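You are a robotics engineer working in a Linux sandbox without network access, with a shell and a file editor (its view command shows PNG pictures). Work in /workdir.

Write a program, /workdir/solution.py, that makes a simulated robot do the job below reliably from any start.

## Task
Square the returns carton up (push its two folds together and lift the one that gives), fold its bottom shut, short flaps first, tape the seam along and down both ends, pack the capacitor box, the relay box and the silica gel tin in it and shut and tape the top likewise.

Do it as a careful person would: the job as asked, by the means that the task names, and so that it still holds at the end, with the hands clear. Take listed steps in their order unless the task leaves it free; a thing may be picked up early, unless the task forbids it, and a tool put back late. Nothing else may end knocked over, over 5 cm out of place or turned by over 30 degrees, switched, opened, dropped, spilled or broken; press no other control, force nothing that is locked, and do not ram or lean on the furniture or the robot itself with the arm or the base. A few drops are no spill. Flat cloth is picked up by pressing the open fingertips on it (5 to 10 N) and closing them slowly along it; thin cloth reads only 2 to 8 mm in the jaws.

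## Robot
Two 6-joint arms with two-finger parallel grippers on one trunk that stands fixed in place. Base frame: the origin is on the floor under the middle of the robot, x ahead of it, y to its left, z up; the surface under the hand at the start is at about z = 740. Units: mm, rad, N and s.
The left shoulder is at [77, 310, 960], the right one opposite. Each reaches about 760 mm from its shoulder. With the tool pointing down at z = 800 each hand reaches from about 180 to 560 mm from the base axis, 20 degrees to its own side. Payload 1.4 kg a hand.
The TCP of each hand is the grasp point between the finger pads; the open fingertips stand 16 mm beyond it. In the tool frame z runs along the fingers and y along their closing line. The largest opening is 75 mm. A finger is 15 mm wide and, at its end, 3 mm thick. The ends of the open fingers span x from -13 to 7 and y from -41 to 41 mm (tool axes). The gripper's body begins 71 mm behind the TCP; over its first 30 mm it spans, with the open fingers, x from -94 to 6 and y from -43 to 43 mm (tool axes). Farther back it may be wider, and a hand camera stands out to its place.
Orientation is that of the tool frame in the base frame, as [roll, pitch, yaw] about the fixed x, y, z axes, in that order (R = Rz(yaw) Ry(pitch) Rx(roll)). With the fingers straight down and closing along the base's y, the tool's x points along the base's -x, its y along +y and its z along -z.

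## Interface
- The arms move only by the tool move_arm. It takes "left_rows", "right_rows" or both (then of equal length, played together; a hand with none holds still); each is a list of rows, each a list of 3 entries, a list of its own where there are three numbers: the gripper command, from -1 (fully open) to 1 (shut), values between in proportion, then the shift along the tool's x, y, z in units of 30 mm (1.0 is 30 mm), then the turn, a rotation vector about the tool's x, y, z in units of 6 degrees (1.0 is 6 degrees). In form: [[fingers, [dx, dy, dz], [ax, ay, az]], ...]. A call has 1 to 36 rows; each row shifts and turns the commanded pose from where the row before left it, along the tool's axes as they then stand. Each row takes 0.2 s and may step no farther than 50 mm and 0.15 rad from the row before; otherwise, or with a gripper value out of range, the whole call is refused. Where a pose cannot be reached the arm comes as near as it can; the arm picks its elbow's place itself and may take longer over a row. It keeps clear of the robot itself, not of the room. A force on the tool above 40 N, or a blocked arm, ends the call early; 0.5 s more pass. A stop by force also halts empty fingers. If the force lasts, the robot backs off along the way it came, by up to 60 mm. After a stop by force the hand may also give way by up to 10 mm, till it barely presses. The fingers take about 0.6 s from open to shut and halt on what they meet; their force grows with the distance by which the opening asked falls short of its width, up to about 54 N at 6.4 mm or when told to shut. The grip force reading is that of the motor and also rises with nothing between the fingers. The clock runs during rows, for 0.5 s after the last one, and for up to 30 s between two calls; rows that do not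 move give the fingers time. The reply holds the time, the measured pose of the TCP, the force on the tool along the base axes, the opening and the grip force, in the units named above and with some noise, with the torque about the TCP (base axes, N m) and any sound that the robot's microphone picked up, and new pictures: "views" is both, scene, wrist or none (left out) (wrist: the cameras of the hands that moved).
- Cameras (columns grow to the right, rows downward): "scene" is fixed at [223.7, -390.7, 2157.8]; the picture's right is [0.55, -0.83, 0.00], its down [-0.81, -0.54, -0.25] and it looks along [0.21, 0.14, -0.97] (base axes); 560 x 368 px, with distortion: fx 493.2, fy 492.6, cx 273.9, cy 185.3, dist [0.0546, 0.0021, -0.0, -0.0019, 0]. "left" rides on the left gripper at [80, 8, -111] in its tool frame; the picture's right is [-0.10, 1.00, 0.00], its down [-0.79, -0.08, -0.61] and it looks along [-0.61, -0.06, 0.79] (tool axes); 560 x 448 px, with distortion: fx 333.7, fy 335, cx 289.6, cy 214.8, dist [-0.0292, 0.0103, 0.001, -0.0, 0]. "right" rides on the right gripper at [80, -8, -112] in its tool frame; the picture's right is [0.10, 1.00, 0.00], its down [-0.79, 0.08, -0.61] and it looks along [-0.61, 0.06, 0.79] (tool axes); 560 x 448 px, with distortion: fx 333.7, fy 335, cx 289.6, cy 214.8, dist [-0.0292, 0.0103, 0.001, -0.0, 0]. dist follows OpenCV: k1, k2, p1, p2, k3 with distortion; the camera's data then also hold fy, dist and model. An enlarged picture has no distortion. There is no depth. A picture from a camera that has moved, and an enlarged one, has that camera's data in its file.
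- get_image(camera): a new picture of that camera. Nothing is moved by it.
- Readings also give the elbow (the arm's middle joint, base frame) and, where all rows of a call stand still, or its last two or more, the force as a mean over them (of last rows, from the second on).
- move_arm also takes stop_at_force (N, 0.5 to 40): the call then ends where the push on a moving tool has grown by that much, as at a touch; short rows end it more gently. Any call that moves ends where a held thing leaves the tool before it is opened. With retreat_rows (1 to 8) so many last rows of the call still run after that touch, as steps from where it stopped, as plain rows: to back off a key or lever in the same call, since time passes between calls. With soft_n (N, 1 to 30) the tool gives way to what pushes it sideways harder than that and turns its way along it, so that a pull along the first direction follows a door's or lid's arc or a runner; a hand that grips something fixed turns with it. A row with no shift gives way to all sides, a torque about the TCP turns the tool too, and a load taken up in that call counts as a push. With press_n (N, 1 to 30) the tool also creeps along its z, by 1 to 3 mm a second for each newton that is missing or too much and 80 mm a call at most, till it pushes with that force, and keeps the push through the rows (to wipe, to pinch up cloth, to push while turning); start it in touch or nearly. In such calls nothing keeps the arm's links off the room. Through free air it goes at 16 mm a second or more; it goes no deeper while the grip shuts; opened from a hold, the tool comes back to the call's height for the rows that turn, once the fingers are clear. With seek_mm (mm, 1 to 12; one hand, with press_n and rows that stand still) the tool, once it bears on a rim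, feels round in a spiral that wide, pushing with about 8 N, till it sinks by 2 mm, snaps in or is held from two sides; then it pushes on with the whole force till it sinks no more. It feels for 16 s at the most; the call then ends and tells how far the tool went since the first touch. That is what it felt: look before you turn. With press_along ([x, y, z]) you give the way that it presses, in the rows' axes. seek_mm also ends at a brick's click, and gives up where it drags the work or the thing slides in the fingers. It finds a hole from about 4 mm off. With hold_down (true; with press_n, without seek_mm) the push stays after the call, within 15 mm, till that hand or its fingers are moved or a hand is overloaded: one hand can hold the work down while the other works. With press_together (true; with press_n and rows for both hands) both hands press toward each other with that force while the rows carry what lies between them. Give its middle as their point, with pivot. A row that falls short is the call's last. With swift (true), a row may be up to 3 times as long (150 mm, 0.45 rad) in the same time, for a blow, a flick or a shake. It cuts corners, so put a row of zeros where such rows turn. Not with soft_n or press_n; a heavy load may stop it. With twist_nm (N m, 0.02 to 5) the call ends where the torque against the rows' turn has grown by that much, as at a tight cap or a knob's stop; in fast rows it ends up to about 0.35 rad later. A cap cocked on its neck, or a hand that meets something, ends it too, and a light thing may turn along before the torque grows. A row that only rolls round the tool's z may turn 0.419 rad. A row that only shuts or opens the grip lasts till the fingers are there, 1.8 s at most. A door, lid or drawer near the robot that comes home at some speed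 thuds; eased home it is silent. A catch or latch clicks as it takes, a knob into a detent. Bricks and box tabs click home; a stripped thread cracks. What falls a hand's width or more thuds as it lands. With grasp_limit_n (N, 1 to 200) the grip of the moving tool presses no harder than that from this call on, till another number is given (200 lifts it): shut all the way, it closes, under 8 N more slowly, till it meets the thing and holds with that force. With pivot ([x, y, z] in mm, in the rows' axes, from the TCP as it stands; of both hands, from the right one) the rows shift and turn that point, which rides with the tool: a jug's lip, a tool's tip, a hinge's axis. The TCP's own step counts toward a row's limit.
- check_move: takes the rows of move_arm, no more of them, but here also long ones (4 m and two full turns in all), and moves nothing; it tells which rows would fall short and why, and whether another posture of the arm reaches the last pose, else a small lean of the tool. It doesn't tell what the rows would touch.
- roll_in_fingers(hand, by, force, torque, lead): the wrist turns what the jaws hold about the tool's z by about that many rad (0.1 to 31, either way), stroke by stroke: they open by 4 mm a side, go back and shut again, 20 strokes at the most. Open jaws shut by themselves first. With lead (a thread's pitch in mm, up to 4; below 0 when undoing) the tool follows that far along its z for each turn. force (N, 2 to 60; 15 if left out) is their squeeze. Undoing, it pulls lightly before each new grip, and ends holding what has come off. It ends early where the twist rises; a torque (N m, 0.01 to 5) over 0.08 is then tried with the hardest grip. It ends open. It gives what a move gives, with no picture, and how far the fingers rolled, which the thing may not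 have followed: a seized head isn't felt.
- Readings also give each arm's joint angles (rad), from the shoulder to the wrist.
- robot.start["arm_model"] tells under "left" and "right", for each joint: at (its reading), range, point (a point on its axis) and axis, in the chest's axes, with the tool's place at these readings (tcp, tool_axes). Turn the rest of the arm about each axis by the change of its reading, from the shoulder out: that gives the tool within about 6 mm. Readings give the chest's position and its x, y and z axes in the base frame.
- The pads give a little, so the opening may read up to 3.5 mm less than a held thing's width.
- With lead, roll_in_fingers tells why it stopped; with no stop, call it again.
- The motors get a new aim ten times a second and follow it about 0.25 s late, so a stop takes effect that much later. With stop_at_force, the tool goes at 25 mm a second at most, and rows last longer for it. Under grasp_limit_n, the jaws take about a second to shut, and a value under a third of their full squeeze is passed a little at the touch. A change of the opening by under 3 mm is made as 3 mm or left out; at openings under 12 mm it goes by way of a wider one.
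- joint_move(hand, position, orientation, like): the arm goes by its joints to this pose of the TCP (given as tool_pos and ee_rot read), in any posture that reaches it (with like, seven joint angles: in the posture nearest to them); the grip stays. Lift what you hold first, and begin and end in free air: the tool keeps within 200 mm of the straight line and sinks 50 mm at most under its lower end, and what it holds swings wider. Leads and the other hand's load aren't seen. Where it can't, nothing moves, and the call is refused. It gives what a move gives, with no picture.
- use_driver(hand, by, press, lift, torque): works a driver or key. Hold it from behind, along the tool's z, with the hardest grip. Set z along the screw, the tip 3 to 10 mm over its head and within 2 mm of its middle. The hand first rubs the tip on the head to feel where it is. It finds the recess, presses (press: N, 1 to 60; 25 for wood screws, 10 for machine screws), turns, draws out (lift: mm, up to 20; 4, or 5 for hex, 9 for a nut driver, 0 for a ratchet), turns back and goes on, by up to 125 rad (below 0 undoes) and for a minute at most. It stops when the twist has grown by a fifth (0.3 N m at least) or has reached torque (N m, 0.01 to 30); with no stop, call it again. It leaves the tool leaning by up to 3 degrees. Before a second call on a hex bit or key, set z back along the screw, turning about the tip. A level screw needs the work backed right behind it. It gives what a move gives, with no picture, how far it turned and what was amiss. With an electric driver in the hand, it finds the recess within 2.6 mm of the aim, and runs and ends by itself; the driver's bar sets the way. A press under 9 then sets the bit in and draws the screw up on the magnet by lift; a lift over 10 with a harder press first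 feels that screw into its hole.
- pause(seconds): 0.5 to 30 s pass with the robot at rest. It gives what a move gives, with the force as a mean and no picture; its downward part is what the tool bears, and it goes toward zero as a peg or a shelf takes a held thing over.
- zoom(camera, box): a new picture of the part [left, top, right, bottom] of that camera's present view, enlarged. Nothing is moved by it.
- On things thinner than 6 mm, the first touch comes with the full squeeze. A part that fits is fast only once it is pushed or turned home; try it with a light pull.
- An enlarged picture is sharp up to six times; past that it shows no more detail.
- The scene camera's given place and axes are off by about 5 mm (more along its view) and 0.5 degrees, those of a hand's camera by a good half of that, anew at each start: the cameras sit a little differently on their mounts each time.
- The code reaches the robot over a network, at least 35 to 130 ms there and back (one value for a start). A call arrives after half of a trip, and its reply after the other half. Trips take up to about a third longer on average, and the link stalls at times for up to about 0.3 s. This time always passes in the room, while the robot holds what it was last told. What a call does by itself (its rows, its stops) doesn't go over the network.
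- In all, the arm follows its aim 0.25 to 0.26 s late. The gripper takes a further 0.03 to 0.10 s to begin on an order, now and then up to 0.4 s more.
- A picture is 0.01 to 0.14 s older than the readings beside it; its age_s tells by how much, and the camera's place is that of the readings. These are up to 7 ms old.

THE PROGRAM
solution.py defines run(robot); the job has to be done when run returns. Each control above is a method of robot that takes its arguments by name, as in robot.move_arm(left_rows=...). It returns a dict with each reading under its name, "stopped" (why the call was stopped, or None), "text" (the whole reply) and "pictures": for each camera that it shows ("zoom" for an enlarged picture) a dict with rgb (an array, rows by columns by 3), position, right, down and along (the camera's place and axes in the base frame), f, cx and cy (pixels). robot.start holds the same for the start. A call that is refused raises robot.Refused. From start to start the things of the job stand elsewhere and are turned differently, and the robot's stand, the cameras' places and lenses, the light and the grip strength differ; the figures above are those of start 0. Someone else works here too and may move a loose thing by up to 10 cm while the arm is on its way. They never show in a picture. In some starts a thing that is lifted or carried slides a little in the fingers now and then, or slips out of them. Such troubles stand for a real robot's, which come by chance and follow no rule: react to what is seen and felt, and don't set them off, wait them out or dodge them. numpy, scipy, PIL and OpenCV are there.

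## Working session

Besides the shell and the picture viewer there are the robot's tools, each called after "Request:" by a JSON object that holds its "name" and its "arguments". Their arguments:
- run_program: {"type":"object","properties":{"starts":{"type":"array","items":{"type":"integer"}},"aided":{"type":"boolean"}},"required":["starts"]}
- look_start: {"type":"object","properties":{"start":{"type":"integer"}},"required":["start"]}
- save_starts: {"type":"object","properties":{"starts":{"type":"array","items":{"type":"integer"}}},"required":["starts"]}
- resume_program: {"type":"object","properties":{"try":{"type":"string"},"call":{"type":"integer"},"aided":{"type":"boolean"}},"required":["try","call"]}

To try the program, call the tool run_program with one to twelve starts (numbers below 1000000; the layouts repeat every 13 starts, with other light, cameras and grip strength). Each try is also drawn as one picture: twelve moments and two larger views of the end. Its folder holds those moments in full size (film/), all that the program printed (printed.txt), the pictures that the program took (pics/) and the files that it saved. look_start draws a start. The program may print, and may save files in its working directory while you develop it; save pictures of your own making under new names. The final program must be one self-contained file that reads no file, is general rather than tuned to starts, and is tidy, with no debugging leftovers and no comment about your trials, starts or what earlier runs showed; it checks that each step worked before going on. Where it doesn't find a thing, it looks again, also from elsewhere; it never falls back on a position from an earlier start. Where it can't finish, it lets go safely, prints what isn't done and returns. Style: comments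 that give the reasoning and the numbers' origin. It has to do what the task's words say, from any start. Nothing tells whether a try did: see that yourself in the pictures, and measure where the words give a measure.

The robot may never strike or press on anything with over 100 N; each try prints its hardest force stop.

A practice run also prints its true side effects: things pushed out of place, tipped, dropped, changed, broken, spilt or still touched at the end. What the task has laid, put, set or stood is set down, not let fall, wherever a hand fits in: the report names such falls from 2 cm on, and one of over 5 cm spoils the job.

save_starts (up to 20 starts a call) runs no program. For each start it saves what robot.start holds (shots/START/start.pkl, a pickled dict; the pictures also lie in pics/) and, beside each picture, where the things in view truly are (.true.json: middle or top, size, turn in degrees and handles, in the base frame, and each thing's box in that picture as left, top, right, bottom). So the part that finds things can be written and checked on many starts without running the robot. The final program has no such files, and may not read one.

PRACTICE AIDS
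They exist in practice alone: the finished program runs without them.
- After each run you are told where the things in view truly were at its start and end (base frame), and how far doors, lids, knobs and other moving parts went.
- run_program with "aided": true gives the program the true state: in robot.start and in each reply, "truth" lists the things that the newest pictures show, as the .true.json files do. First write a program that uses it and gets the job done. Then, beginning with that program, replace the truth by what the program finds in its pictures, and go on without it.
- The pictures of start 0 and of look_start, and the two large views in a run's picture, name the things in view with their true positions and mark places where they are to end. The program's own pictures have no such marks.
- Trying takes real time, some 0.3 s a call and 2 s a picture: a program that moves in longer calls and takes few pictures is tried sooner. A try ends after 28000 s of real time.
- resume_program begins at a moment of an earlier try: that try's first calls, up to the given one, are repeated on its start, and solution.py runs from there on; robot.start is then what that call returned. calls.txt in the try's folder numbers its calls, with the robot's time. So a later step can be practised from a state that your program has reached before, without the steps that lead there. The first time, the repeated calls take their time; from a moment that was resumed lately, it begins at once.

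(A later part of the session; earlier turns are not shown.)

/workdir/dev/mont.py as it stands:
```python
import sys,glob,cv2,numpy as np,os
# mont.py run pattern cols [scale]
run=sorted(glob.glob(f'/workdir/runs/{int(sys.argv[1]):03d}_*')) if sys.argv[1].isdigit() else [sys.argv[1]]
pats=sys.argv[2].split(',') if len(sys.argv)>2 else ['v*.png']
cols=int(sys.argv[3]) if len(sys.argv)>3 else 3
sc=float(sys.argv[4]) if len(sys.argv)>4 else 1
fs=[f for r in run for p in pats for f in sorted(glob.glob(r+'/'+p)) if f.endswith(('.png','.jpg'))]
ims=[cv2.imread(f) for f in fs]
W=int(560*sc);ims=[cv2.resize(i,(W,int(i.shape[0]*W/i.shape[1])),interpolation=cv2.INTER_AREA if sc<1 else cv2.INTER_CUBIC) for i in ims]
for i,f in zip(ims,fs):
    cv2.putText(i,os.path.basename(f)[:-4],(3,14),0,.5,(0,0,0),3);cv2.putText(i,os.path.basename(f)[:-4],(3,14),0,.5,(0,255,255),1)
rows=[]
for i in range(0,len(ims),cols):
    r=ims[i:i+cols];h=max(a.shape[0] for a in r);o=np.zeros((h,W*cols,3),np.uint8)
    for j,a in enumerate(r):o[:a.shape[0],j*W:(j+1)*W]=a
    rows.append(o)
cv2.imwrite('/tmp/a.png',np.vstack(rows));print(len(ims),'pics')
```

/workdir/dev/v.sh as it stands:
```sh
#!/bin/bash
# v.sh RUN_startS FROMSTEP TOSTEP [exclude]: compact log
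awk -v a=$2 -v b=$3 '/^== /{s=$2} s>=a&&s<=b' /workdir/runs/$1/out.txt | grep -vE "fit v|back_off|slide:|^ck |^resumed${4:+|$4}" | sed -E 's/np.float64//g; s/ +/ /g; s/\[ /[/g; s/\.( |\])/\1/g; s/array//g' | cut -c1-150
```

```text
truly, parts that move: returns carton left bottom flap turns from 90 (shut) to 0 (open) degrees: 0 at the start, -19.8 to 121.3 on the way, 89.7 at the end; returns carton front bottom flap turns from 90 (shut) to 0 (open) degrees: 0 at the start, -25.9 to 90.3 on the way, 90 at the end; returns carton left wall turns from 90 (shut) to 0 (open) degrees: 2 at the start, 2 to 130.2 on the way, 88.9 at the end; returns carton back bottom flap turns from 90 (shut) to 0 (open) degrees: 0 at the start, -12 to 90.3 on the way, 90 at the end; returns carton left top flap turns from 90 (shut) to 0 (open) degrees: 0 at the start, 0 to 112.3 on the way, 90 at the end; returns carton front top flap turns from 90 (shut) to 0 (open) degrees: 0 at the start, -19.8 to 90.3 on the way, 90.3 at the end; returns carton back wall turns from 90 (shut) to 0 (open) degrees: 178 at the start, 49.8 to 178 on the way, 91.1 at the end; returns carton back top flap turns from 90 (shut) to 0 (open) degrees: 0 at the start, -18.3 to 90.3 on the way, 90.2 at the end

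start 534: the program ran to its end; ended at 1398 s after 722 calls; force stops 0; side effects: none; picture: runs/126_start534/film.png
truly, at the start (base frame, mm): capacitor box middle [470.0, 149.0, 769.0], turned 34.0 degrees; returns carton inside top [374.0, -108.0, 828.0], turned -115.0 degrees; relay box middle [350.0, 190.0, 766.0], turned -103.0 degrees; silica gel tin middle [309.0, 97.0, 768.0], turned 163.0 degrees; returns carton back bottom flap middle [257.0, -240.0, 752.0], turned to 0.0 degrees (shut 90.0, open 0.0); returns carton front bottom flap middle [330.0, -87.0, 742.0], turned to 0.0 degrees (shut 90.0, open 0.0); returns carton left bottom flap middle [348.0, -57.0, 749.0], turned to 0.0 degrees (shut 90.0, open 0.0); returns carton back wall middle [341.0, -281.0, 752.0], turned to 178.0 degrees (shut 90.0, open 0.0); returns carton left wall middle [429.0, -95.0, 749.0], turned to 2.0 degrees (shut 90.0, open 0.0); returns carton back top flap middle [426.0, -321.0, 752.0], turned to 0.0 degrees (shut 90.0, open 0.0); returns carton front top flap middle [499.0, -168.0, 742.0], turned to 0.0 degrees (shut 90.0, open 0.0); returns carton left top flap middle [511.0, -134.0, 749.0], turned to 0.0 degrees (shut 90.0, open 0.0); returns board middle [348.0, 191.0, 744.0], turned -103.0 degrees
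truly, at the end (base frame, mm): returns carton middle [518.0, -110.0, 792.0], turned -50.0 degrees; red tape gun middle [387.0, -555.0, 769.0], turned -14.0 degrees; returns board middle [348.0, 191.0, 744.0], turned -103.0 degrees; returns carton back wall middle [384.0, -221.0, 792.0], turned to 90.1 degrees (shut 90.0, open 0.0); returns carton back top flap middle [417.0, -193.0, 843.0], turned to 90.2 degrees (shut 90.0, open 0.0); returns carton right top flap middle [501.0, -226.0, 839.0], turned to 89.9 degrees (shut 90.0, open 0.0); returns carton right wall middle [529.0, -259.0, 792.0], turned to 89.9 degrees (shut 90.0, open 0.0); returns carton left wall middle [373.0, -71.0, 792.0], turned to 89.9 degrees (shut 90.0, open 0.0); returns carton left top flap middle [401.0, -105.0, 839.0], turned to 89.9 degrees (shut 90.0, open 0.0); returns carton back bottom flap middle [417.0, -193.0, 742.0], turned to 90.0 degrees (shut 90.0, open 0.0); returns carton front top flap middle [485.0, -137.0, 843.0], turned to 89.6 degrees (shut 90.0, open 0.0)
truly, parts that move: returns carton back bottom flap turns from 90 (shut) to 0 (open) degrees: 0 at the start, -9.5 to 90.3 on the way, 90 at the end; returns carton front bottom flap turns from 90 (shut) to 0 (open) degrees: 0 at the start, -25.5 to 90.3 on the way, 90 at the end; returns carton left bottom flap turns from 90 (shut) to 0 (open) degrees: 0 at the start, -19.2 to 118.1 on the way, 89.7 at the end; returns carton back wall turns from 90 (shut) to 0 (open) degrees: 178 at the start, 48.9 to 178 on the way, 90.1 at the end; returns carton left wall turns from 90 (shut) to 0 (open) degrees: 2 at the start, 2 to 131.1 on the way, 89.9 at the end; returns carton back top flap turns from 90 (shut) to 0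 (open) degrees: 0 at the start, -18.7 to 90.3 on the way, 90.2 at the end; returns carton front top flap turns from 90 (shut) to 0 (open) degrees: 0 at the start, -17.5 to 90.3 on the way, 89.6 at the end; returns carton left top flap turns from 90 (shut) to 0 (open) degrees: 0 at the start, -0.7 to 109.1 on the way, 89.9 at the end

start 548: the program ran to its end; ended at 1381 s after 708 calls; force stops 0; side effects: none; picture: runs/126_start548/film.png
truly, at the start (base frame, mm): returns carton middle [487.0, -145.0, 742.0], turned -102.0 degrees; capacitor box middle [422.0, 82.0, 767.0], turned -87.0 degrees; returns carton inside top [443.0, -137.0, 828.0], turned -102.0 degrees; relay box middle [549.0, 168.0, 766.0], turned -68.0 degrees; silica gel tin middle [411.0, 208.0, 770.0], turned -26.0 degrees; returns carton front bottom flap middle [395.0, -127.0, 742.0], turned to 0.0 degrees (shut 90.0, open 0.0); returns carton left bottom flap middle [406.0, -93.0, 749.0], turned to 0.0 degrees (shut 90.0, open 0.0); returns carton back bottom flap middle [361.0, -293.0, 752.0], turned to 0.0 degrees (shut 90.0, open 0.0); returns carton left wall middle [494.0, -111.0, 749.0], turned to 2.0 degrees (shut 90.0, open 0.0); returns carton back wall middle [453.0, -312.0, 752.0], turned to 178.0 degrees (shut 90.0, open 0.0); returns carton left top flap middle [582.0, -129.0, 749.0], turned to 0.0 degrees (shut 90.0, open 0.0); returns carton front top flap middle [579.0, -164.0, 742.0], turned to 0.0 degrees (shut 90.0, open 0.0); returns carton back top flap middle [545.0, -331.0, 752.0], turned to 0.0 degrees (shut 90.0, open 0.0)
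truly, at the end (base frame, mm): returns carton middle [528.0, -132.0, 792.0], turned -52.0 degrees; returns carton left wall middle [386.0, -90.0, 792.0], turned to 88.8 degrees (shut 90.0, open 0.0); returns carton left top flap middle [413.0, -124.0, 839.0], turned to 90.0 degrees (shut 90.0, open 0.0); returns carton left bottom flap middle [413.0, -124.0, 745.0], turned to 89.7 degrees (shut 90.0, open 0.0); returns carton front top flap middle [494.0, -158.0, 843.0], turned to 90.3 degrees (shut 90.0, open 0.0); returns carton back top flap middle [427.0, -214.0, 843.0], turned to 90.2 degrees (shut 90.0, open 0.0); returns carton front bottom flap middle [494.0, -158.0, 742.0], turned to 90.0 degrees (shut 90.0, open 0.0); returns carton back wall middle [393.0, -241.0, 792.0], turned to 91.2 degrees (shut 90.0, open 0.0); returns carton back bottom flap middle [427.0, -214.0, 742.0], turned to 90.0 degrees (shut 90.0, open 0.0); red tape gun middle [525.0, -610.0, 769.0], turned 20.0 degrees; returns board middle [547.0, 168.0, 744.0], turned -68.0 degrees; returns carton right top flap middle [508.0, -249.0, 839.0], turned to 90.0 degrees (shut 90.0, open 0.0); returns carton right wall middle [535.0, -283.0, 792.0], turned to 88.8 degrees (shut 90.0, open 0.0)
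truly, parts that move: returns carton front bottom flap turns from 90 (shut) to 0 (open) degrees: 0 at the start, -27.2 to 90.3 on the way, 90 at the end; returns carton left bottom flap turns from 90 (shut) to 0 (open) degrees: 0 at the start, -19.6 to 122.2 on the way, 89.7 at the end; returns carton back bottom flap turns from 90 (shut) to 0 (open) degrees: 0 at the start, -10.3 to 90.3 on the way, 90 at the end; returns carton left wall turns from 90 (shut) to 0 (open) degrees: 2 at the start, 2 to 130.3 on the way, 88.8 at the end; returns carton back wall turns from 90 (shut) to 0 (open) degrees: 178 at the start, 49.7 to 178 on the way, 91.2 at the end; returns carton left top flap turns from 90 (shut) to 0 (open) degrees: 0 at the start, -1.4 to 112.1 on the way, 90 at the end; returns carton front top flap turns from 90 (shut) to 0 (open) degrees: 0 at the start, -23.1 to 90.3 on the way, 90.3 at the end; returns carton back top flap turns from 90 (shut) to 0 (open) degrees: 0 at the start, -18.3 to 90.3 on the way, 90.2 at the end

start 574: the program ran to its end; ended at 1516 s after 761 calls; force stops 0; side effects: none; picture: runs/126_start574/film.png
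truly, at the start (base frame, mm): returns carton middle [487.0, -145.0, 742.0], turned -102.0 degrees; capacitor box middle [422.0, 82.0, 767.0], turned -87.0 degrees; returns carton inside top [443.0, -137.0, 828.0], turned -102.0 degrees; relay box middle [549.0, 168.0, 766.0], turned -68.0 degrees; silica gel tin middle [411.0, 208.0, 770.0], turned -26.0 degrees; returns carton front bottom flap middle [395.0, -127.0, 742.0], turned to 0.0 degrees (shut 90.0, open 0.0); returns carton left bottom flap middle [406.0, -93.0, 749.0], turned to 0.0 degrees (shut 90.0, open 0.0); returns carton back bottom flap middle [361.0, -293.0, 752.0], turned to 0.0 degrees (shut 90.0, open 0.0); returns carton left wall middle [494.0, -111.0, 749.0], turned to 2.0 degrees (shut 90.0, open 0.0); returns carton back wall middle [453.0, -312.0, 752.0], turned to 178.0 degrees (shut 90.0, open 0.0); returns carton front top flap middle [579.0, -164.0, 742.0], turned to 0.0 degrees (shut 90.0, open 0.0); returns carton left top flap middle [582.0, -129.0, 749.0], turned to 0.0 degrees (shut 90.0, open 0.0); returns carton back top flap middle [545.0, -331.0, 752.0], turned to 0.0 degrees (shut 90.0, open 0.0); returns board middle [547.0, 168.0, 744.0], turned -68.0 degrees
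truly, at the end (base frame, mm): returns carton middle [529.0, -124.0, 792.0], turned -53.0 degrees; returns carton left wall middle [387.0, -81.0, 792.0], turned to 88.8 degrees (shut 90.0, open 0.0); returns carton left top flap middle [414.0, -114.0, 839.0], turned to 89.9 degrees (shut 90.0, open 0.0); returns carton left bottom flap middle [414.0, -114.0, 745.0], turned to 89.7 degrees (shut 90.0, open 0.0); returns carton front top flap middle [495.0, -150.0, 843.0], turned to 90.2 degrees (shut 90.0, open 0.0); returns carton back top flap middle [427.0, -205.0, 843.0], turned to 90.2 degrees (shut 90.0, open 0.0); returns carton front bottom flap middle [495.0, -150.0, 742.0], turned to 90.0 degrees (shut 90.0, open 0.0); returns carton back bottom flap middle [427.0, -205.0, 742.0], turned to 90.0 degrees (shut 90.0, open 0.0); returns carton back wall middle [393.0, -231.0, 792.0], turned to 91.2 degrees (shut 90.0, open 0.0); returns board middle [547.0, 168.0, 744.0], turned -68.0 degrees; red tape gun middle [517.0, -607.0, 769.0], turned 20.0 degrees; returns carton right top flap middle [508.0, -241.0, 839.0], turned to 89.9 degrees (shut 90.0, open 0.0); returns carton right wall middle [534.0, -275.0, 792.0], turned to 88.8 degrees (shut 90.0, open 0.0)
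truly, parts that move: returns carton front bottom flap turns from 90 (shut) to 0 (open) degrees: 0 at the start, -27.6 to 90.3 on the way, 90 at the end; returns carton left bottom flap turns from 90 (shut) to 0 (open) degrees: 0 at the start, -19.1 to 122.3 on the way, 89.7 at the end; returns carton back bottom flap turns from 90 (shut) to 0 (open) degrees: 0 at the start, -11.7 to 90.3 on the way, 90 at the end; returns carton left wall turns from 90 (shut) to 0 (open) degrees: 2 at the start, 2 to 126.5 on the way, 88.8 at the end; returns carton back wall turns from 90 (shut) to 0 (open) degrees: 178 at the start, 53.5 to 178 on the way, 91.2 at the end; returns carton front top flap turns from 90 (shut) to 0 (open) degrees: 0 at the start, -22.1 to 90.3 on the way, 90.2 at the end; returns carton left top flap turns from 90 (shut) to 0 (open) degrees: 0 at the start, 0 to 109.6 on the way, 89.9 at the end; returns carton back top flap turns from 90 (shut) to 0 (open) degrees: 0 at the start, -19.2 to 90.3 on the way, 90.2 at the end

start 500: the program ran to its end; ended at 1450 s after 746 calls; force stops 0; side effects: none; picture: runs/126_start500/film.png
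truly, at the start (base frame, mm): returns carton middle [491.0, -7.0, 742.0], turned -85.0 degrees; capacitor box middle [599.0, 328.0, 769.0], turned -21.0 degrees; returns carton inside top [446.0, -11.0, 828.0], turned -85.0 degrees; relay box middle [494.0, 263.0, 766.0], turned -79.0 degrees; silica gel tin middle [611.0, 190.0, 769.0], turned -178.0 degrees; returns carton front bottom flap middle [397.0, -15.0, 742.0], turned to 0.0 degrees (shut 90.0, open 0.0); returns carton left bottom flap middle [398.0, 21.0, 749.0], turned to 0.0 degrees (shut 90.0, open 0.0); returns carton back bottom flap middle [412.0, -184.0, 752.0], turned to 0.0 degrees (shut 90.0, open 0.0); returns carton left wall middle [488.0, 28.0, 749.0], turned to 2.0 degrees (shut 90.0, open 0.0); returns carton back wall middle [505.0, -176.0, 752.0], turned to 178.0 degrees (shut 90.0, open 0.0); returns carton left top flap middle [578.0, 36.0, 749.0], turned to 0.0 degrees (shut 90.0, open 0.0); returns carton front top flap middle [584.0, 1.0, 742.0], turned to 0.0 degrees (shut 90.0, open 0.0); returns carton back top flap middle [599.0, -168.0, 752.0], turned to 0.0 degrees (shut 90.0, open 0.0); returns board middle [492.0, 263.0, 744.0], turned -79.0 degrees
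truly, at the end (base frame, mm): returns carton middle [528.0, -120.0, 792.0], turned -50.0 degrees; returns carton left top flap middle [411.0, -116.0, 839.0], turned to 90.0 degrees (shut 90.0, open 0.0); returns carton left wall middle [383.0, -83.0, 792.0], turned to 89.8 degrees (shut 90.0, open 0.0); returns carton left bottom flap middle [411.0, -116.0, 745.0], turned to 89.7 degrees (shut 90.0, open 0.0); returns carton back top flap middle [428.0, -204.0, 843.0], turned to 90.2 degrees (shut 90.0, open 0.0); returns carton front top flap middle [495.0, -148.0, 843.0], turned to 90.3 degrees (shut 90.0, open 0.0); red tape gun middle [498.0, -471.0, 769.0], turned -13.0 degrees; returns carton right top flap middle [513.0, -236.0, 839.0], turned to 90.0 degrees (shut 90.0, open 0.0); returns carton back wall middle [396.0, -232.0, 792.0], turned to 90.2 degrees (shut 90.0, open 0.0); returns carton right wall middle [540.0, -269.0, 792.0], turned to 89.8 degrees (shut 90.0, open 0.0); returns carton back bottom flap middle [428.0, -204.0, 742.0], turned to 90.0 degrees (shut 90.0, open 0.0); returns carton front bottom flap middle [495.0, -148.0, 742.0], turned to 90.0 degrees (shut 90.0, open 0.0); returns board middle [492.0, 263.0, 744.0], turned -79.0 degrees
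truly, parts that move: returns carton front bottom flap turns from 90 (shut) to 0 (open) degrees: 0 at the start, -25.2 to 90.3 on the way, 90 at the end; returns carton left bottom flap turns from 90 (shut) to 0 (open) degrees: 0 at the start, -19 to 122.5 on the way, 89.7 at the end; returns carton back bottom flap turns from 90 (shut) to 0 (open) degrees: 0 at the start, -11 to 90.3 on the way, 90 at the end; returns carton left wall turns from 90 (shut) to 0 (open) degrees: 2 at the start, 2 to 130.9 on the way, 89.8 at the end; returns carton back wall turns from 90 (shut) to 0 (open) degrees: 178 at the start, 49.1 to 178 on the way, 90.2 at the end; returns carton left top flap turns from 90 (shut) to 0 (open) degrees: 0 at the start, 0 to 114.7 on the way, 90 at the end; returns carton front top flap turns from 90 (shut) to 0 (open) degrees: 0 at the start, -13.4 to 90.3 on the way, 90.3 at the end; returns carton back top flap turns from 90 (shut) to 0 (open) degrees: 0 at the start, -17.6 to 90.3 on the way, 90.2 at the end

start 502: the program ran to its end; ended at 1440 s after 724 calls; force stops 0; side effects: none; picture: runs/126_start502/film.png
truly, at the start (base frame, mm): returns carton middle [435.0, -225.0, 742.0], turned -92.0 degrees; capacitor box middle [573.0, 7.0, 769.0], turned 3.0 degrees; returns carton inside top [390.0, -223.0, 828.0], turned -92.0 degrees; relay box middle [480.0, 104.0, 766.0], turned -108.0 degrees; silica gel tin middle [401.0, 76.0, 771.0], turned 65.0 degrees; returns carton left bottom flap middle [346.0, -186.0, 749.0], turned to 0.0 degrees (shut 90.0, open 0.0); returns carton front bottom flap middle [341.0, -221.0, 742.0], turned to 0.0 degrees (shut 90.0, open 0.0); returns carton left wall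 middle [436.0, -189.0, 749.0], turned to 2.0 degrees (shut 90.0, open 0.0); returns carton back bottom flap middle [335.0, -391.0, 752.0], turned to 0.0 degrees (shut 90.0, open 0.0); returns carton back wall middle [428.0, -394.0, 752.0], turned to 178.0 degrees (shut 90.0, open 0.0); returns carton left top flap middle [526.0, -193.0, 749.0], turned to 0.0 degrees (shut 90.0, open 0.0); returns carton front top flap middle [528.0, -228.0, 742.0], turned to 0.0 degrees (shut 90.0, open 0.0); returns carton back top flap middle [522.0, -398.0, 752.0], turned to 0.0 degrees (shut 90.0, open 0.0); returns board middle [478.0, 105.0, 744.0], turned -108.0 degrees
truly, at the end (base frame, mm): returns carton middle [517.0, -126.0, 792.0], turned -49.0 degrees; returns carton left wall middle [372.0, -93.0, 792.0], turned to 88.8 degrees (shut 90.0, open 0.0); returns carton left top flap middle [402.0, -124.0, 839.0], turned to 89.9 degrees (shut 90.0, open 0.0); returns carton left bottom flap middle [402.0, -124.0, 745.0], turned to 89.7 degrees (shut 90.0, open 0.0); returns carton front top flap middle [485.0, -154.0, 843.0], turned to 90.2 degrees (shut 90.0, open 0.0); returns board middle [478.0, 104.0, 744.0], turned -108.0 degrees; returns carton back top flap middle [421.0, -214.0, 843.0], turned to 90.2 degrees (shut 90.0, open 0.0); returns carton front bottom flap middle [485.0, -154.0, 742.0], turned to 90.0 degrees (shut 90.0, open 0.0); returns carton back wall middle [389.0, -243.0, 792.0], turned to 91.2 degrees (shut 90.0, open 0.0); returns carton back bottom flap middle [421.0, -214.0, 742.0], turned to 90.0 degrees (shut 90.0, open 0.0); red tape gun middle [471.0, -648.0, 769.0], turned 8.0 degrees; returns carton right top flap middle [504.0, -244.0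, 839.0], turned to 90.0 degrees (shut 90.0, open 0.0); returns carton right wall middle [533.0, -276.0, 792.0], turned to 88.8 degrees (shut 90.0, open 0.0)
truly, parts that move: returns carton left bottom flap turns from 90 (shut) to 0 (open) degrees: 0 at the start, -18.3 to 122.1 on the way, 89.7 at the end; returns carton front bottom flap turns from 90 (shut) to 0 (open) degrees: 0 at the start, -26 to 90.3 on the way, 90 at the end; returns carton left wall turns from 90 (shut) to 0 (open) degrees: 2 at the start, 2 to 128.8 on the way, 88.8 at the end; returns carton back bottom flap turns from 90 (shut) to 0 (open) degrees: 0 at the start, -10.9 to 90.3 on the way, 90 at the end; returns carton back wall turns from 90 (shut) to 0 (open) degrees: 178 at the start, 51.2 to 178 on the way, 91.2 at the end; returns carton left top flap turns from 90 (shut) to 0 (open) degrees: 0 at the start, 0 to 111.5 on the way, 89.9 at the end; returns carton front top flap turns from 90 (shut) to 0 (open) degrees: 0 at the start, -26.1 to 90.3 on the way, 90.2 at the end; returns carton back top flap turns from 90 (shut) to 0 (open) degrees: 0 at the start, -17.7 to 90.3 on the way, 90.2 at the end

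start 539: the program ran to its end; ended at 1358 s after 707 calls; force stops 0; side effects: none; picture: runs/126_start539/film.png
truly, at the start (base frame, mm): returns carton middle [491.0, -7.0, 742.0], turned -85.0 degrees; capacitor box middle [599.0, 328.0, 769.0], turned -21.0 degrees; returns carton inside top [446.0, -11.0, 828.0], turned -85.0 degrees; relay box middle [494.0, 263.0, 766.0], turned -79.0 degrees; silica gel tin middle [611.0, 190.0, 769.0], turned -178.0 degrees; returns carton back bottom flap middle [412.0, -184.0, 752.0], turned to 0.0 degrees (shut 90.0, open 0.0); returns carton front bottom flap middle [397.0, -15.0, 742.0], turned to 0.0 degrees (shut 90.0, open 0.0); returns carton left bottom flap middle [398.0, 21.0, 749.0], turned to 0.0 degrees (shut 90.0, open 0.0); returns carton back wall middle [505.0, -176.0, 752.0], turned to 178.0 degrees (shut 90.0, open 0.0); returns carton left wall middle [488.0, 28.0, 749.0], turned to 2.0 degrees (shut 90.0, open 0.0); returns carton back top flap middle [599.0, -168.0, 752.0], turned to 0.0 degrees (shut 90.0, open 0.0); returns carton front top flap middle [584.0, 1.0, 742.0], turned to 0.0 degrees (shut 90.0, open 0.0); returns carton left top flap middle [578.0, 36.0, 749.0], turned to 0.0 degrees (shut 90.0, open 0.0); returns board middle [492.0, 263.0, 744.0], turned -79.0 degrees
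truly, at the end (base frame, mm): returns carton middle [522.0, -116.0, 792.0], turned -51.0 degrees; red tape gun middle [487.0, -470.0, 769.0], turned -13.0 degrees; returns carton right top flap middle [504.0, -231.0, 839.0], turned to 90.0 degrees (shut 90.0, open 0.0); returns carton back top flap middle [420.0, -197.0, 843.0], turned to 90.2 degrees (shut 90.0, open 0.0); returns carton right wall middle [530.0, -265.0, 792.0], turned to 89.9 degrees (shut 90.0, open 0.0); returns carton back wall middle [387.0, -224.0, 792.0], turned to 90.1 degrees (shut 90.0, open 0.0); returns board middle [492.0, 263.0, 744.0], turned -79.0 degrees; returns carton front top flap middle [489.0, -143.0, 843.0], turned to 90.3 degrees (shut 90.0, open 0.0); returns carton back bottom flap middle [420.0, -197.0, 742.0], turned to 90.0 degrees (shut 90.0, open 0.0); returns carton left top flap middle [405.0, -108.0, 839.0], turned to 90.0 degrees (shut 90.0, open 0.0); returns carton left wall middle [378.0, -75.0, 792.0], turned to 89.9 degrees (shut 90.0, open 0.0); returns carton front bottom flap middle [489.0, -143.0, 742.0], turned to 90.0 degrees (shut 90.0, open 0.0); returns carton left bottom flap middle [405.0, -108.0, 745.0], turned to 89.7 degrees (shut 90.0, open 0.0)
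truly, parts that move: returns carton back bottom flap turns from 90 (shut) to 0 (open) degrees: 0 at the start, -10.7 to 90.3 on the way, 90 at the end; returns carton front bottom flap turns from 90 (shut) to 0 (open) degrees: 0 at the start, -25.4 to 90.3 on the way, 90 at the end; returns carton left bottom flap turns from 90 (shut) to 0 (open) degrees: 0 at the start, 0 to 123.1 on the way, 89.7 at the end; returns carton back wall turns from 90 (shut) to 0 (open) degrees: 178 at the start, 47.5 to 178 on the way, 90.1 at the end; returns carton left wall turns from 90 (shut) to 0 (open) degrees: 2 at the start, 2 to 132.5 on the way, 89.9 at the end; returns carton back top flap turns from 90 (shut) to 0 (open) degrees: 0 at the start, -17.4 to 90.3 on the way, 90.2 at the end; returns carton front top flap turns from 90 (shut) to 0 (open) degrees: 0 at the start, -13.6 to 90.3 on the way, 90.3 at the end; returns carton left top flap turns from 90 (shut) to 0 (open) degrees: 0 at the start, 0 to 115.1 on the way, 90 at the end
```

```bash
cd /workdir; for d in runs/126_start*; do echo == $d; grep -E "Trying|GAVE|FAILED|DONE" $d/out.txt|uniq -c; done
```

```text
== runs/126_start157
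      1 DONE
== runs/126_start17
      7 Trying to open the carton: the carton has been moved.
      1 GAVE UP open the carton
== runs/126_start500
      1 Trying to pack the capacitor box: the capacitor box is not where it was.
      1 Trying to pack the silica gel tin: the silica gel tin is not where it was.
      1 DONE
== runs/126_start502
      1 Trying to pack the relay box: a finger came down on the relay box.
      1 Trying to pack the relay box: the relay box is not in the hand.
      1 DONE
== runs/126_start510
      1 DONE
== runs/126_start524
      1 Trying to square it up: a flap is not in the jaws.
      1 Trying to pack the capacitor box: the capacitor box is not in the hand.
      1 DONE
== runs/126_start534
      1 Trying to pack the silica gel tin: the silica gel tin is not where it was.
      1 DONE
== runs/126_start539
      1 Trying to pack the silica gel tin: the silica gel tin is not where it was.
      1 DONE
== runs/126_start548
      1 DONE
== runs/126_start563
      1 Trying to fold the bottom's short flaps: a short flap is blocked.
      6 Trying to fold the bottom's short flaps: a flap is not in the jaws.
      1 GAVE UP fold the bottom's short flaps
== runs/126_start574
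      1 Trying to pack the capacitor box: the carton has been moved.
      1 DONE
== runs/126_start578
      2 Trying to pack the silica gel tin: the silica gel tin is not where it was.
      1 DONE
```

```bash
cd /workdir; dev/v.sh 126_start17 0 1 "gun" | head -50; echo; dev/v.sh 126_start563 4 4 "gun" | head -64
```

```text
== 0 find the things call=0 t=0 real=0 cpu=0
 joints [0.7 0.5 0.6 1.9 -0.5 -0.7] [-0.9 0 -0.5 0.9 2.2 -0.4] [-4.5 -8.9 0 ] 0.9448377927289494
 rim v003_rim rel([442 65 782],y70) 0.96
 rim v004_rim cap([494 -36 788],y65) 0.96
 rim v005_rim sil([283 139 793],y0) 0.82
== 1 open the carton call=53 t=81 real=123 cpu=12
 shove C(420,-360,y20,p0,s2) -> C(420,-360,y20,p0,s2) [(([-160., 0., 10]), ([0.4, 0.3, -0.8])), (([160., 0., 10]), ([0., 0., -1]))]
 land:109 STOP t=104 | l [435 -200 766] e=[0 0 0] F=[0 -1 0]
 land:109 STOP t=108 | l [442 -207 749] e=[0 0 0] F=[1 -1 0]
 land left 749
 land:109 STOP t=110 | r [387 -516 755] e=[0 0 0] F=[0 0 0]
 land right 755
 look t=131 C(423,-369,y18,p0,s2)
 T [401 -287 742] y18 t0 mid=[427 -368]
Trying to open the carton: the carton has been moved.
 look t=151 C(423,-369,y18,p0,s2)
 T [401 -287 742] y18 t0 mid=[427 -368]
Trying to open the carton: the carton has been moved.
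 look t=188 C(423,-370,y18,p0,s2)
 T [401 -287 742] y18 t0 mid=[427 -368]
Trying to open the carton: the carton has been moved.
 look t=225 C(423,-369,y18,p0,s2)
 T [401 -287 742] y18 t0 mid=[427 -368]
Trying to open the carton: the carton has been moved.
 look t=262 C(423,-370,y18,p0,s2)
 T [401 -287 742] y18 t0 mid=[427 -368]
Trying to open the carton: the carton has been moved.
 look t=299 C(423,-370,y18,p0,s2)
 T [401 -287 742] y18 t0 mid=[427 -368]
Trying to open the carton: the carton has been moved.
 look t=334 C(423,-370,y18,p0,s2)
 T [401 -287 742] y18 t0 mid=[427 -368]
Trying to open the carton: the carton has been moved.
GAVE UP open the carton
 T [401 -287 742] y18 t0 mid=[427 -368]
END t=371
 T end cap[499 -38 769]y-115t0 [401 -287 742] y18 t0 mid=[427 -368] rel[448 64 766]y-110t0 sil[293 137 763]y147t0

== 4 fold the bottom's short flaps call=131 t=274 real=473 cpu=41
 grip take_flaps {'right': (0, 0, 0, 1, -8)}
 take_flaps:132 t=281 | r [338 -273 975] e=[-1 0 0] F=[1 -1 1] w=56.5
 take_flaps:133 t=284 | r [337 -274 974] e=[-2 0 -1] F=[0 1 1] w=2.5
 flare:302 t=295 | l [532 -227 982] e=[-14 -11 0] F=[-6 -1 3] | r [327 -277 973] e=[16 -3 7] F=[6 1 -1] w=2.5
 T KBF=-10 [349 -274 880] y1 t91 mid=[436 -275] FBF=-28 LBF=-7 LW=88
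 flare:303 t=298 | l [469 -233 1043] e=[-1 0 0] F=[-1 1 -2] | r [335 -275 974] e=[1 0 0] F=[-1 0 1] w=2.5
 T [346 -270 877] y3 t90 mid=[433 -270] FBF=-12 LBF=-7 LW=87
 leave_flaps:153 t=299 | r [336 -274 975] e=[-1 -1 0] F=[0 -1 -1] w=29.5
 leave_flaps:153 t=301 | r [332 -274 1041] e=[-1 0 1] F=[-1 0 0] w=29.5
 look t=306 C(428,-274,y3,p90,s86)
 T [346 -270 876] y3 t90 mid=[433 -270] FBF=-12 LBF=-7 LW=87
WARN reach right -0.04 [-16 19.4 101.4 59 31.5 -121.3]
 | right hand out of reach, approached as far as the arm can: row 5 (row 5: joint 6 at its end (1 is at the shoulder); short by 6.0 mm and 0.017 rad)
 fold_short_flaps:347 STOP t=322 | l [426 -223 911] e=[0 0 0] F=[1 -2 4] | r [436 -326 910] e=[0 0 0] F=[2 0 3]
 T [351 -279 876] y3 t90 mid=[438 -278] FBF=-12 LBF=107 LW=88 RBF=106
Trying to fold the bottom's short flaps: a short flap is blocked.
WARN reach right 0.0 [-14.1 16.8 99.8 61.2 32 -118.5]
WARN reach right 0.0 [-14.1 16.4 98.3 63.1 32 -118.5]
 look t=343 C(431,-280,y3,p90,s86)
 T [349 -280 876] y3 t90 mid=[436 -279] FBF=-12 LBF=60 LW=88 RBF=63
 grip take_flaps {'left': (3, 0, -60, -1, -12), 'right': (1, 0, 30, 1, 0)}
 take_flaps:132 t=361 | l [441 -159 983] e=[1 1 1] F=[0 1 0] w=56.3 | r [448 -401 975] e=[-1 0 1] F=[2 0 0] w=56.3
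 take_flaps:133 t=364 | l [441 -159 982] e=[1 0 0] F=[0 1 -2] | r [449 -402 975] e=[0 0 1] F=[-1 -1 0]
Trying to fold the bottom's short flaps: a flap is not in the jaws.
 look t=380 C(431,-280,y3,p90,s86)
 T [349 -280 876] y3 t90 mid=[436 -279] FBF=-12 LBF=60 LW=88 RBF=63
 grip take_flaps {'left': (3, 0, -60, -1, -12), 'right': (1, 0, 30, 1, 0)}
 take_flaps:132 t=397 | l [440 -158 983] e=[-1 1 2] F=[0 0 0] w=56.0 | r [447 -402 977] e=[0 0 2] F=[-1 0 1] w=56.2
 take_flaps:133 t=400 | l [441 -159 980] e=[0 0 -1] F=[1 1 0] | r [448 -402 976] e=[0 0 1] F=[1 0 0]
Trying to fold the bottom's short flaps: a flap is not in the jaws.
 look t=416 C(431,-279,y3,p90,s86)
 T [349 -280 876] y3 t90 mid=[436 -279] FBF=-12 LBF=60 LW=88 RBF=63
 grip take_flaps {'left': (3, 0, -60, -1, -12), 'right': (1, 0, 30, 1, 0)}
 take_flaps:132 t=434 | l [440 -158 983] e=[0 1 1] F=[0 0 1] w=56.0 | r [447 -401 976] e=[0 0 1] F=[1 -1 2] w=56.2
 take_flaps:133 t=437 | l [441 -158 981] e=[0 1 -1] F=[0 0 0] | r [447 -403 975] e=[0 -2 0] F=[2 -1 1]
Trying to fold the bottom's short flaps: a flap is not in the jaws.
 look t=460 C(431,-279,y2,p90,s86)
 T [349 -280 876] y3 t90 mid=[436 -279] FBF=-12 LBF=60 RBF=63 RW=88
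 grip take_flaps {'left': (3, 0, -60, -1, -12), 'right': (1, 0, 30, 1, 0)}
 take_flaps:132 t=478 | l [442 -160 983] e=[0 -1 2] F=[0 -1 0] w=56.3 | r [446 -402 975] e=[0 0 1] F=[0 0 0] w=56.0
 take_flaps:133 t=481 | l [442 -160 982] e=[0 -1 0] F=[0 2 0] | r [446 -402 975] e=[-1 0 0] F=[0 0 0]
Trying to fold the bottom's short flaps: a flap is not in the jaws.
 look t=499 C(431,-280,y3,p90,s86)
 T [349 -280 876] y3 t90 mid=[436 -279] FBF=-12 LBF=60 RBF=63 RW=88
 grip take_flaps {'left': (3, 0, -60, -1, -12), 'right': (1, 0, 30, 1, 0)}
 take_flaps:132 t=516 | l [440 -159 982] e=[-1 0 0] F=[-1 2 0] w=56.2 | r [447 -401 975] e=[-1 0 1] F=[0 0 1] w=56.0
 take_flaps:133 t=519 | l [440 -159 980] e=[-1 0 -1] F=[1 1 -1] | r [447 -402 975] e=[-1 -1 0] F=[0 -1 0]
Trying to fold the bottom's short flaps: a flap is not in the jaws.
 look t=537 C(431,-280,y2,p90,s86)
 T [349 -280 876] y3 t90 mid=[436 -279] FBF=-12 LBF=60 RBF=63 RW=88
 grip take_flaps {'left': (3, 0, -60, -1, -12), 'right': (1, 0, 30, 1, 0)}
 take_flaps:132 t=554 | l [442 -158 984] e=[0 1 2] F=[-1 0 1] w=56.2 | r [446 -402 975] e=[-1 0 0] F=[0 0 1] w=56.2
 take_flaps:133 t=557 | l [441 -158 981] e=[0 1 0] F=[-1 -1 0] | r [446 -402 974] e=[-1 0 -1] F=[-1 1 -1]
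Trying to fold the bottom's short flaps: a flap is not in the jaws.
GAVE UP fold the bottom's short flaps
 T [349 -280 876] y3 t90 mid=[436 -279] FBF=-12 LBF=60 LW=88 RBF=63
END t=580
 T end cap[499 -38 769]y-115t0 [349 -280 876] y3 t90 mid=[436 -279] FBF=-12 LBF=60 LW=88 rel[448 64 766]y-110t0 RBF=63 sil[293 137 763]y147t0
```

```bash
cd /workdir; grep -B2 "has been moved" runs/126_start17/out.txt | head -8; grep -B4 -A3 "carton has been moved" runs/126_start574/out.txt | cut -c1-170; f=$(grep -B1 "has been moved" runs/126_start17/out.txt | grep -o "v[0-9]*_fit" | head -1); g=$(grep -B1 "has been moved" runs/126_start574/out.txt | grep -o "v[0-9]*_fit" | head -1); rm -f /tmp/m/*; cp runs/126_start17/$f.jpg /tmp/m/a17.jpg; cp runs/126_start574/$g.jpg /tmp/m/a574.jpg; python3 dev/mont.py /tmp/m 'a*.jpg' 2 1
```

```text
   T  [ 401 -287  742] y18 t0 mid=[ 427. -368.]
   fit v012_fit C(419,-358,y18,p0,s2) 0.019
Trying to open the carton: the carton has been moved.
--
      gun G(438,-707,y9) 1
   fit v016_fit C(419,-357,y18,p0,s2) 0.021
Trying to open the carton: the carton has been moved.
--
   T  KBF=90 cap[368  18 761]y1t0 [ 521 -172  792] y8 t90 mid=[ 435. -186.] FBF=90 LBF=90 LW=88 rel[549 168 766]y-68t0 RBF=90 sil[411 208 770]y-26t18
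  take_good:61 t=788 | r [372  20 817] e=[-3 -1 -2] F=[ 0  0 -2] w=53.0
   T  KBF=90 cap[366  18 815]y1t1 [ 521 -172  792] y8 t90 mid=[ 435. -186.] FBF=90 LBF=90 LW=88 rel[549 168 766]y-68t0 RBF=90 sil[411 208 770]y-26t18
   fit v044_fit C(429,-180,y9,p90,s88) 0.115
Trying to pack the capacitor box: the carton has been moved.
  back_off:29 t=798 | r [ 424 -143  984] e=[0 0 0] F=[-1  0 -2] w=53.0
  back_off:30 t=799 | r [ 425 -143  984] e=[1 0 0] F=[-2 -1 -2] w=53.0
  back_off:29 t=800 | l [ 378  419 1034] e=[-1  2 -1] F=[0 0 1] w=64.4
2 pics
```

View /tmp/a.png

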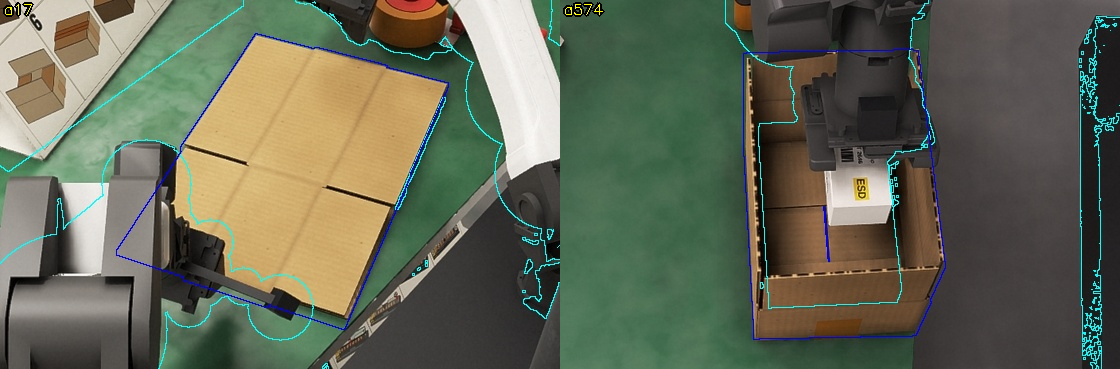

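```bash
cd /workdir; cat src/i_packing.py; grep -n "confirm\|missed\|still_there" src/*.py | cut -c1-150
```

```text
class Packing(Bench):
    """Packs the goods. The right hand reaches into the carton; the left one passes it what lies too far."""
    # Places (u, v) on the carton's floor that the hand can reach between the upright flaps.
    SLOTS = {"capacitor box": (-42, -29), "relay box": (-42, 40), "silica gel tin": (58, -12)}
    LEANS = (0, 10, 20, 30, 40, 50, -15)

    def hold_rooms(self, hand, goods, holds, boxes):
        """The room for each hold (columns) on each of some goods (rows), on it and above it."""
        p, R = stack(good.pose(hold) for good in goods for hold in holds)
        rooms = [self.arms.room(hand, p + by, R, boxes, -1) for by in (0 * Z, 50 * Z, R @ vec(20, 0, -75))]
        return np.min(rooms, 0).reshape(len(goods), len(holds))

    def best_hold(self, hand, good, lean, boxes):
        """The best hold with this lean, and its worth: the room, less a share for being askew.
        Jaws that are up to 24 degrees off a box's sides still pull it straight as they shut."""
        headings = range(0, 360, 15) if good.round else [way + off for way in (0, 180) for off in (0, -12, 12, -24, 24)]
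        holds = list(itertools.product(headings, [lean], (0, -10, 10, -20, 20)))
        askew = [0.35 * abs(side) + 0.3 * abs(wrap(heading, 180)) * (not good.round) for heading, _, side in holds]
        worth = np.minimum(self.hold_rooms(hand, [good], holds, boxes)[0], 15) - askew
        return worth.max(), holds[worth.argmax()]

    def slot(self, name):
        """The places that a good passes on its way down into the carton, where it ends in its slot."""
        carton, (u, v), height = self.carton, self.SLOTS[name], Good.SIZES[name][2]
        return [Good(name, carton.at(u, share * v, 8 + height + up), carton.yaw + 90)
                for up, share in ((215, 0), (170, 0), (125, 0), (80, 0), (60, 1), (0, 1))]

    def find_good(self, name):
        """Looks for a good with the scene camera, and where that fails, with the left hand's."""
        self.goods[name] = None
        self.eyes.make_way(grid(np.arange(260, 740, 40), np.arange(-80, 400, 40)), self.boxes())
        self.goods[name] = self.spot_good(self.eyes.view(), name)
        for x, y in ((480, 120), (630, 120), (630, 280), (480, 280), (330, 200), (340, 40), (560, -10)):
            if self.goods[name]:
                return
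            spot = vec(x, y, TABLE_Z + 6 + Good.SIZES[name][2])
            good, score = match_rim(self.eyes.peer("left", spot, Z, self.boxes(), [210]), Good(name, spot, 0), 110, 2.0, 88)
            self.goods[name] = good if score > 0.55 else None
        self.expect(self.goods[name], "the %s is not to be found" % name)

    def take_good(self, hand, name, hold):
        arms, guess = self.arms, self.goods[name]
        p, R = guess.pose(hold)
        arms.travel({hand: (p + R @ vec(20, 0, -75), R)}, self.boxes(), {hand: -1})
        seen, score = match_solid(self.eyes.from_hand(hand), guess)
        self.confirm(score > 0.45, guess.top, name)
        x, y, _ = (seen.top - guess.top) * (score > 0.33)
        good = self.goods[name] = guess.moved(x, y)
        self.expect(arms.move({hand: good.pose(hold, 38)}, step=12), "the %s is out of reach" % name)
        arms.make_up(hand)
        # The lower fingertip feels for what the good stands on; both then shut some 12 mm above that.
        tilt = 41 * abs(np.sin(hold[2] * DEG))
        level = good.top[2] - good.size[2] + tilt
        self.expect(arms.land(hand, level + 6, 75) < level + 24, "a finger came down on the %s" % name)
        arms.move({hand: arms.shifted(hand, (5 + max(12 - tilt, 0)) * Z)}, step=5)
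        arms.fingers({hand: 1}, 7, grasp_limit_n=12)  # no harder than is good for a light box
        self.held[hand], arms.load[hand] = (good, hold), good.balls(hold)
        above = {hand: arms.shifted(hand, 55 * Z)}
        if not arms.move(above, step=8):  # a box that settles in the jaws ends the move as if it had left them
            arms.move(above, step=8)
        self.mind_good(hand)

    def mind_good(self, hand):
        good = self.held[hand][0]  # held askew, it reads wider than it is
        self.expect(-6 < self.arms.width(hand) - good.size[1] < 12, "the %s is not in the hand" % good.name)

    def put_good(self, hand, good, hold, away):
        """Lowers a good until it stands, and lets go. `away` is where the hand goes from there."""
        arms = self.arms
        arms.move({hand: good.pose(hold, 25)}, step=10)
        arms.land(hand, good.top[2] - 18, 55)
        self.expect(arms.pose(hand)[0][2] - good.pose(hold)[0][2] < 22, "the %s came down on something" % good.name)
        self.expect(arms.width(hand) > 20, "the %s is not in the hand" % good.name)
        arms.fingers({hand: max(1 - (max(arms.width(hand), good.size[1]) + 10) / 37.5, -1)})
        del self.held[hand]
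        arms.load[hand] = NOTHING
        arms.move({hand: arms.shifted(hand, 30 * Z)}, *[{hand: pose} for pose in away], step=15)

    def draw_out(self, good, boxes):
        """Drags a good that lies too far out, or hemmed in, to where the left hand can take it."""
        def worth(way):
            clear = min(box_gaps((good.top + share * way + good.rim()[0] - 15 * Z, 0), boxes).min() for share in (0.5, 1))
            return max(self.best_hold("left", good.moved(*way[:2]), lean, boxes)[0] for lean in (0, 20, 40)) + 10 * min(clear, 0)

        self.drag("left", good.top, 20, max((length * way for length in (40, 80) for way in CIRCLE[::4]), key=worth), 11)

    def pass_on(self, name, lean, boxes):
        """The left hand sets a good where the right one can take it with this lean."""
        good = self.goods[name]
        places = [Good(name, vec(x, y, TABLE_Z + 4 + good.size[2]), yaw) for x in range(300, 511, 30) for y in range(-70, 171, 30)
                  for yaw in ([0] if good.round else range(0, 180, 30)) if x > self.table.near + 35]
        gaps = np.array([box_gaps((place.top + place.rim()[0] - 20 * Z, 0), boxes).min() for place in places])
        places = [place for place, gap in zip(places, gaps) if gap > max(min(gaps.max() - 5, 27), 10)] or [good]
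        headings = range(0, 360, 45 if good.round else 180)
        taking = self.hold_rooms("right", places, [(heading, lean, 0) for heading in headings], boxes).max(1)
        # On the bare mat a good stands straighter than on the edge of the board.
        bare = np.array([self.table.gap(place.top + place.rim()[0]).min() > 0 for place in places])
        plans = []
        for own in self.LEANS:
            worth, hold = self.best_hold("left", good, own, boxes)
            # A good that comes down tilted by 12 degrees turns flat in the jaws.
            holds = [(heading, own - tilt, 0) for tilt in (0, 12) for heading in headings]
            putting = self.hold_rooms("left", places, holds, boxes).clip(max=18) - [0.4 * (own - lean) for _, lean, _ in holds]
            scores = np.minimum(np.minimum(putting.max(1), taking), 18) + 4 * bare
            best = scores.argmax()
            plans.append((min(worth + 6, scores[best]) + 0.2 * worth - 0.03 * abs(own), hold, scores[best], places[best], holds[putting[best].argmax()]))
        _, hold, room, place, put = max(plans, key=lambda plan: plan[0])
        if self.hold_rooms("left", [good], [hold], boxes) < -2:
            self.draw_out(good, boxes)
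            raise Trouble("the %s had to be drawn within reach" % name)
        if room < 7 and not self.stands_at(self.carton, FOLD_SPOTS[-3:]):
            self.bring(FOLD_SPOTS[-3:])
            raise Trouble("there was no room to pass the %s on" % name)
        self.take_good("left", name, hold)
        self.arms.travel({"left": place.pose(put, 55)}, self.boxes(), step=25)
        self.put_good("left", place, put, [place.pose(put, 70)])
        self.goods[name] = place

    def pack(self, name):
        arms = self.arms
        self.look()
        self.bring(FOLD_SPOTS)
        if self.trial or not self.goods[name]:
            self.find_good(name)
        way = self.slot(name)
        holds = list(itertools.product((0, 180), range(10, 36, 5), (0, -6, 6, -12, 12)))
        rooms = arms.room("right", *stack(good.pose(hold) for good in way for hold in holds), self.carton.well(), -0.6).reshape(len(way), -1)
        # Brushing a flap from the inside does no harm, but coming down on its edge does.
        worth = np.minimum(rooms[:4].min(0), 20) + np.minimum(rooms[4:].min(0), 6) - np.abs(holds) @ vec(0, 0.05, 0.3)
        hold = holds[worth.argmax()]
        good, self.goods[name] = self.goods[name], None
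        boxes, self.goods[name] = self.boxes(), good
        if self.best_hold("right", good, hold[1], boxes)[0] < 8:
            self.pass_on(name, hold[1], boxes)
        taking = self.best_hold("right", self.goods[name], hold[1], boxes)[1]
        in_use = np.vstack([self.goods[name].top + 240 * CIRCLE, self.carton.rim()])
        self.eyes.make_way(in_use, self.boxes(), ["left"], [self.goods[name].pose(taking, 35)])
        self.take_good("right", name, taking)
        arms.travel({"right": way[0].pose(hold)}, self.boxes(), step=25)
        self.mind_good("right")
        self.expect(self.still_there(), "the carton has been moved")
        self.expect(arms.move(*[{"right": good.pose(hold)} for good in way[1:4]], step=10, stop_at_force=12), "the hand met a flap's edge")
        arms.move({"right": way[4].pose(hold)}, step=6)
        self.put_good("right", way[5], hold, [good.pose(hold) for good in way[4::-1]])
        del self.goods[name]
src/f_job.py:25:        self.missed = 0 * Z  # where a hand last looked for a thing in vain
src/f_job.py:32:    def confirm(self, seen, where, name):
src/f_job.py:35:        again, self.missed = np.linalg.norm(where - self.missed) < 15, where * (not seen)
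src/f_job.py:118:    def still_there(self, within=12):
src/f_job.py:213:        if not self.still_there():
src/g_folding.py:103:        self.expect(self.still_there(), "the carton has been moved")
src/g_folding.py:131:        self.expect(self.still_there(), "the carton has been moved")
src/g_folding.py:345:        self.expect(self.still_there(), "the carton has been moved")
src/g_folding.py:443:        self.expect(self.still_there(), "the carton has been moved")
src/g_folding.py:445:        self.expect(self.both_bear(dict(left=before.u, right=-before.u), 7), "the fingertips missed the carton")
src/h_taping.py:135:        self.confirm(seen, self.gun.centre, "tape gun")
src/h_taping.py:270:        self.expect(self.still_there(), "the carton has been moved")
src/h_taping.py:275:        self.expect(-12 < height < 17 and self.still_there(20), "the flaps do not go flat")
src/i_packing.py:48:        self.confirm(score > 0.45, guess.top, name)
src/i_packing.py:143:        self.expect(self.still_there(), "the carton has been moved")
```

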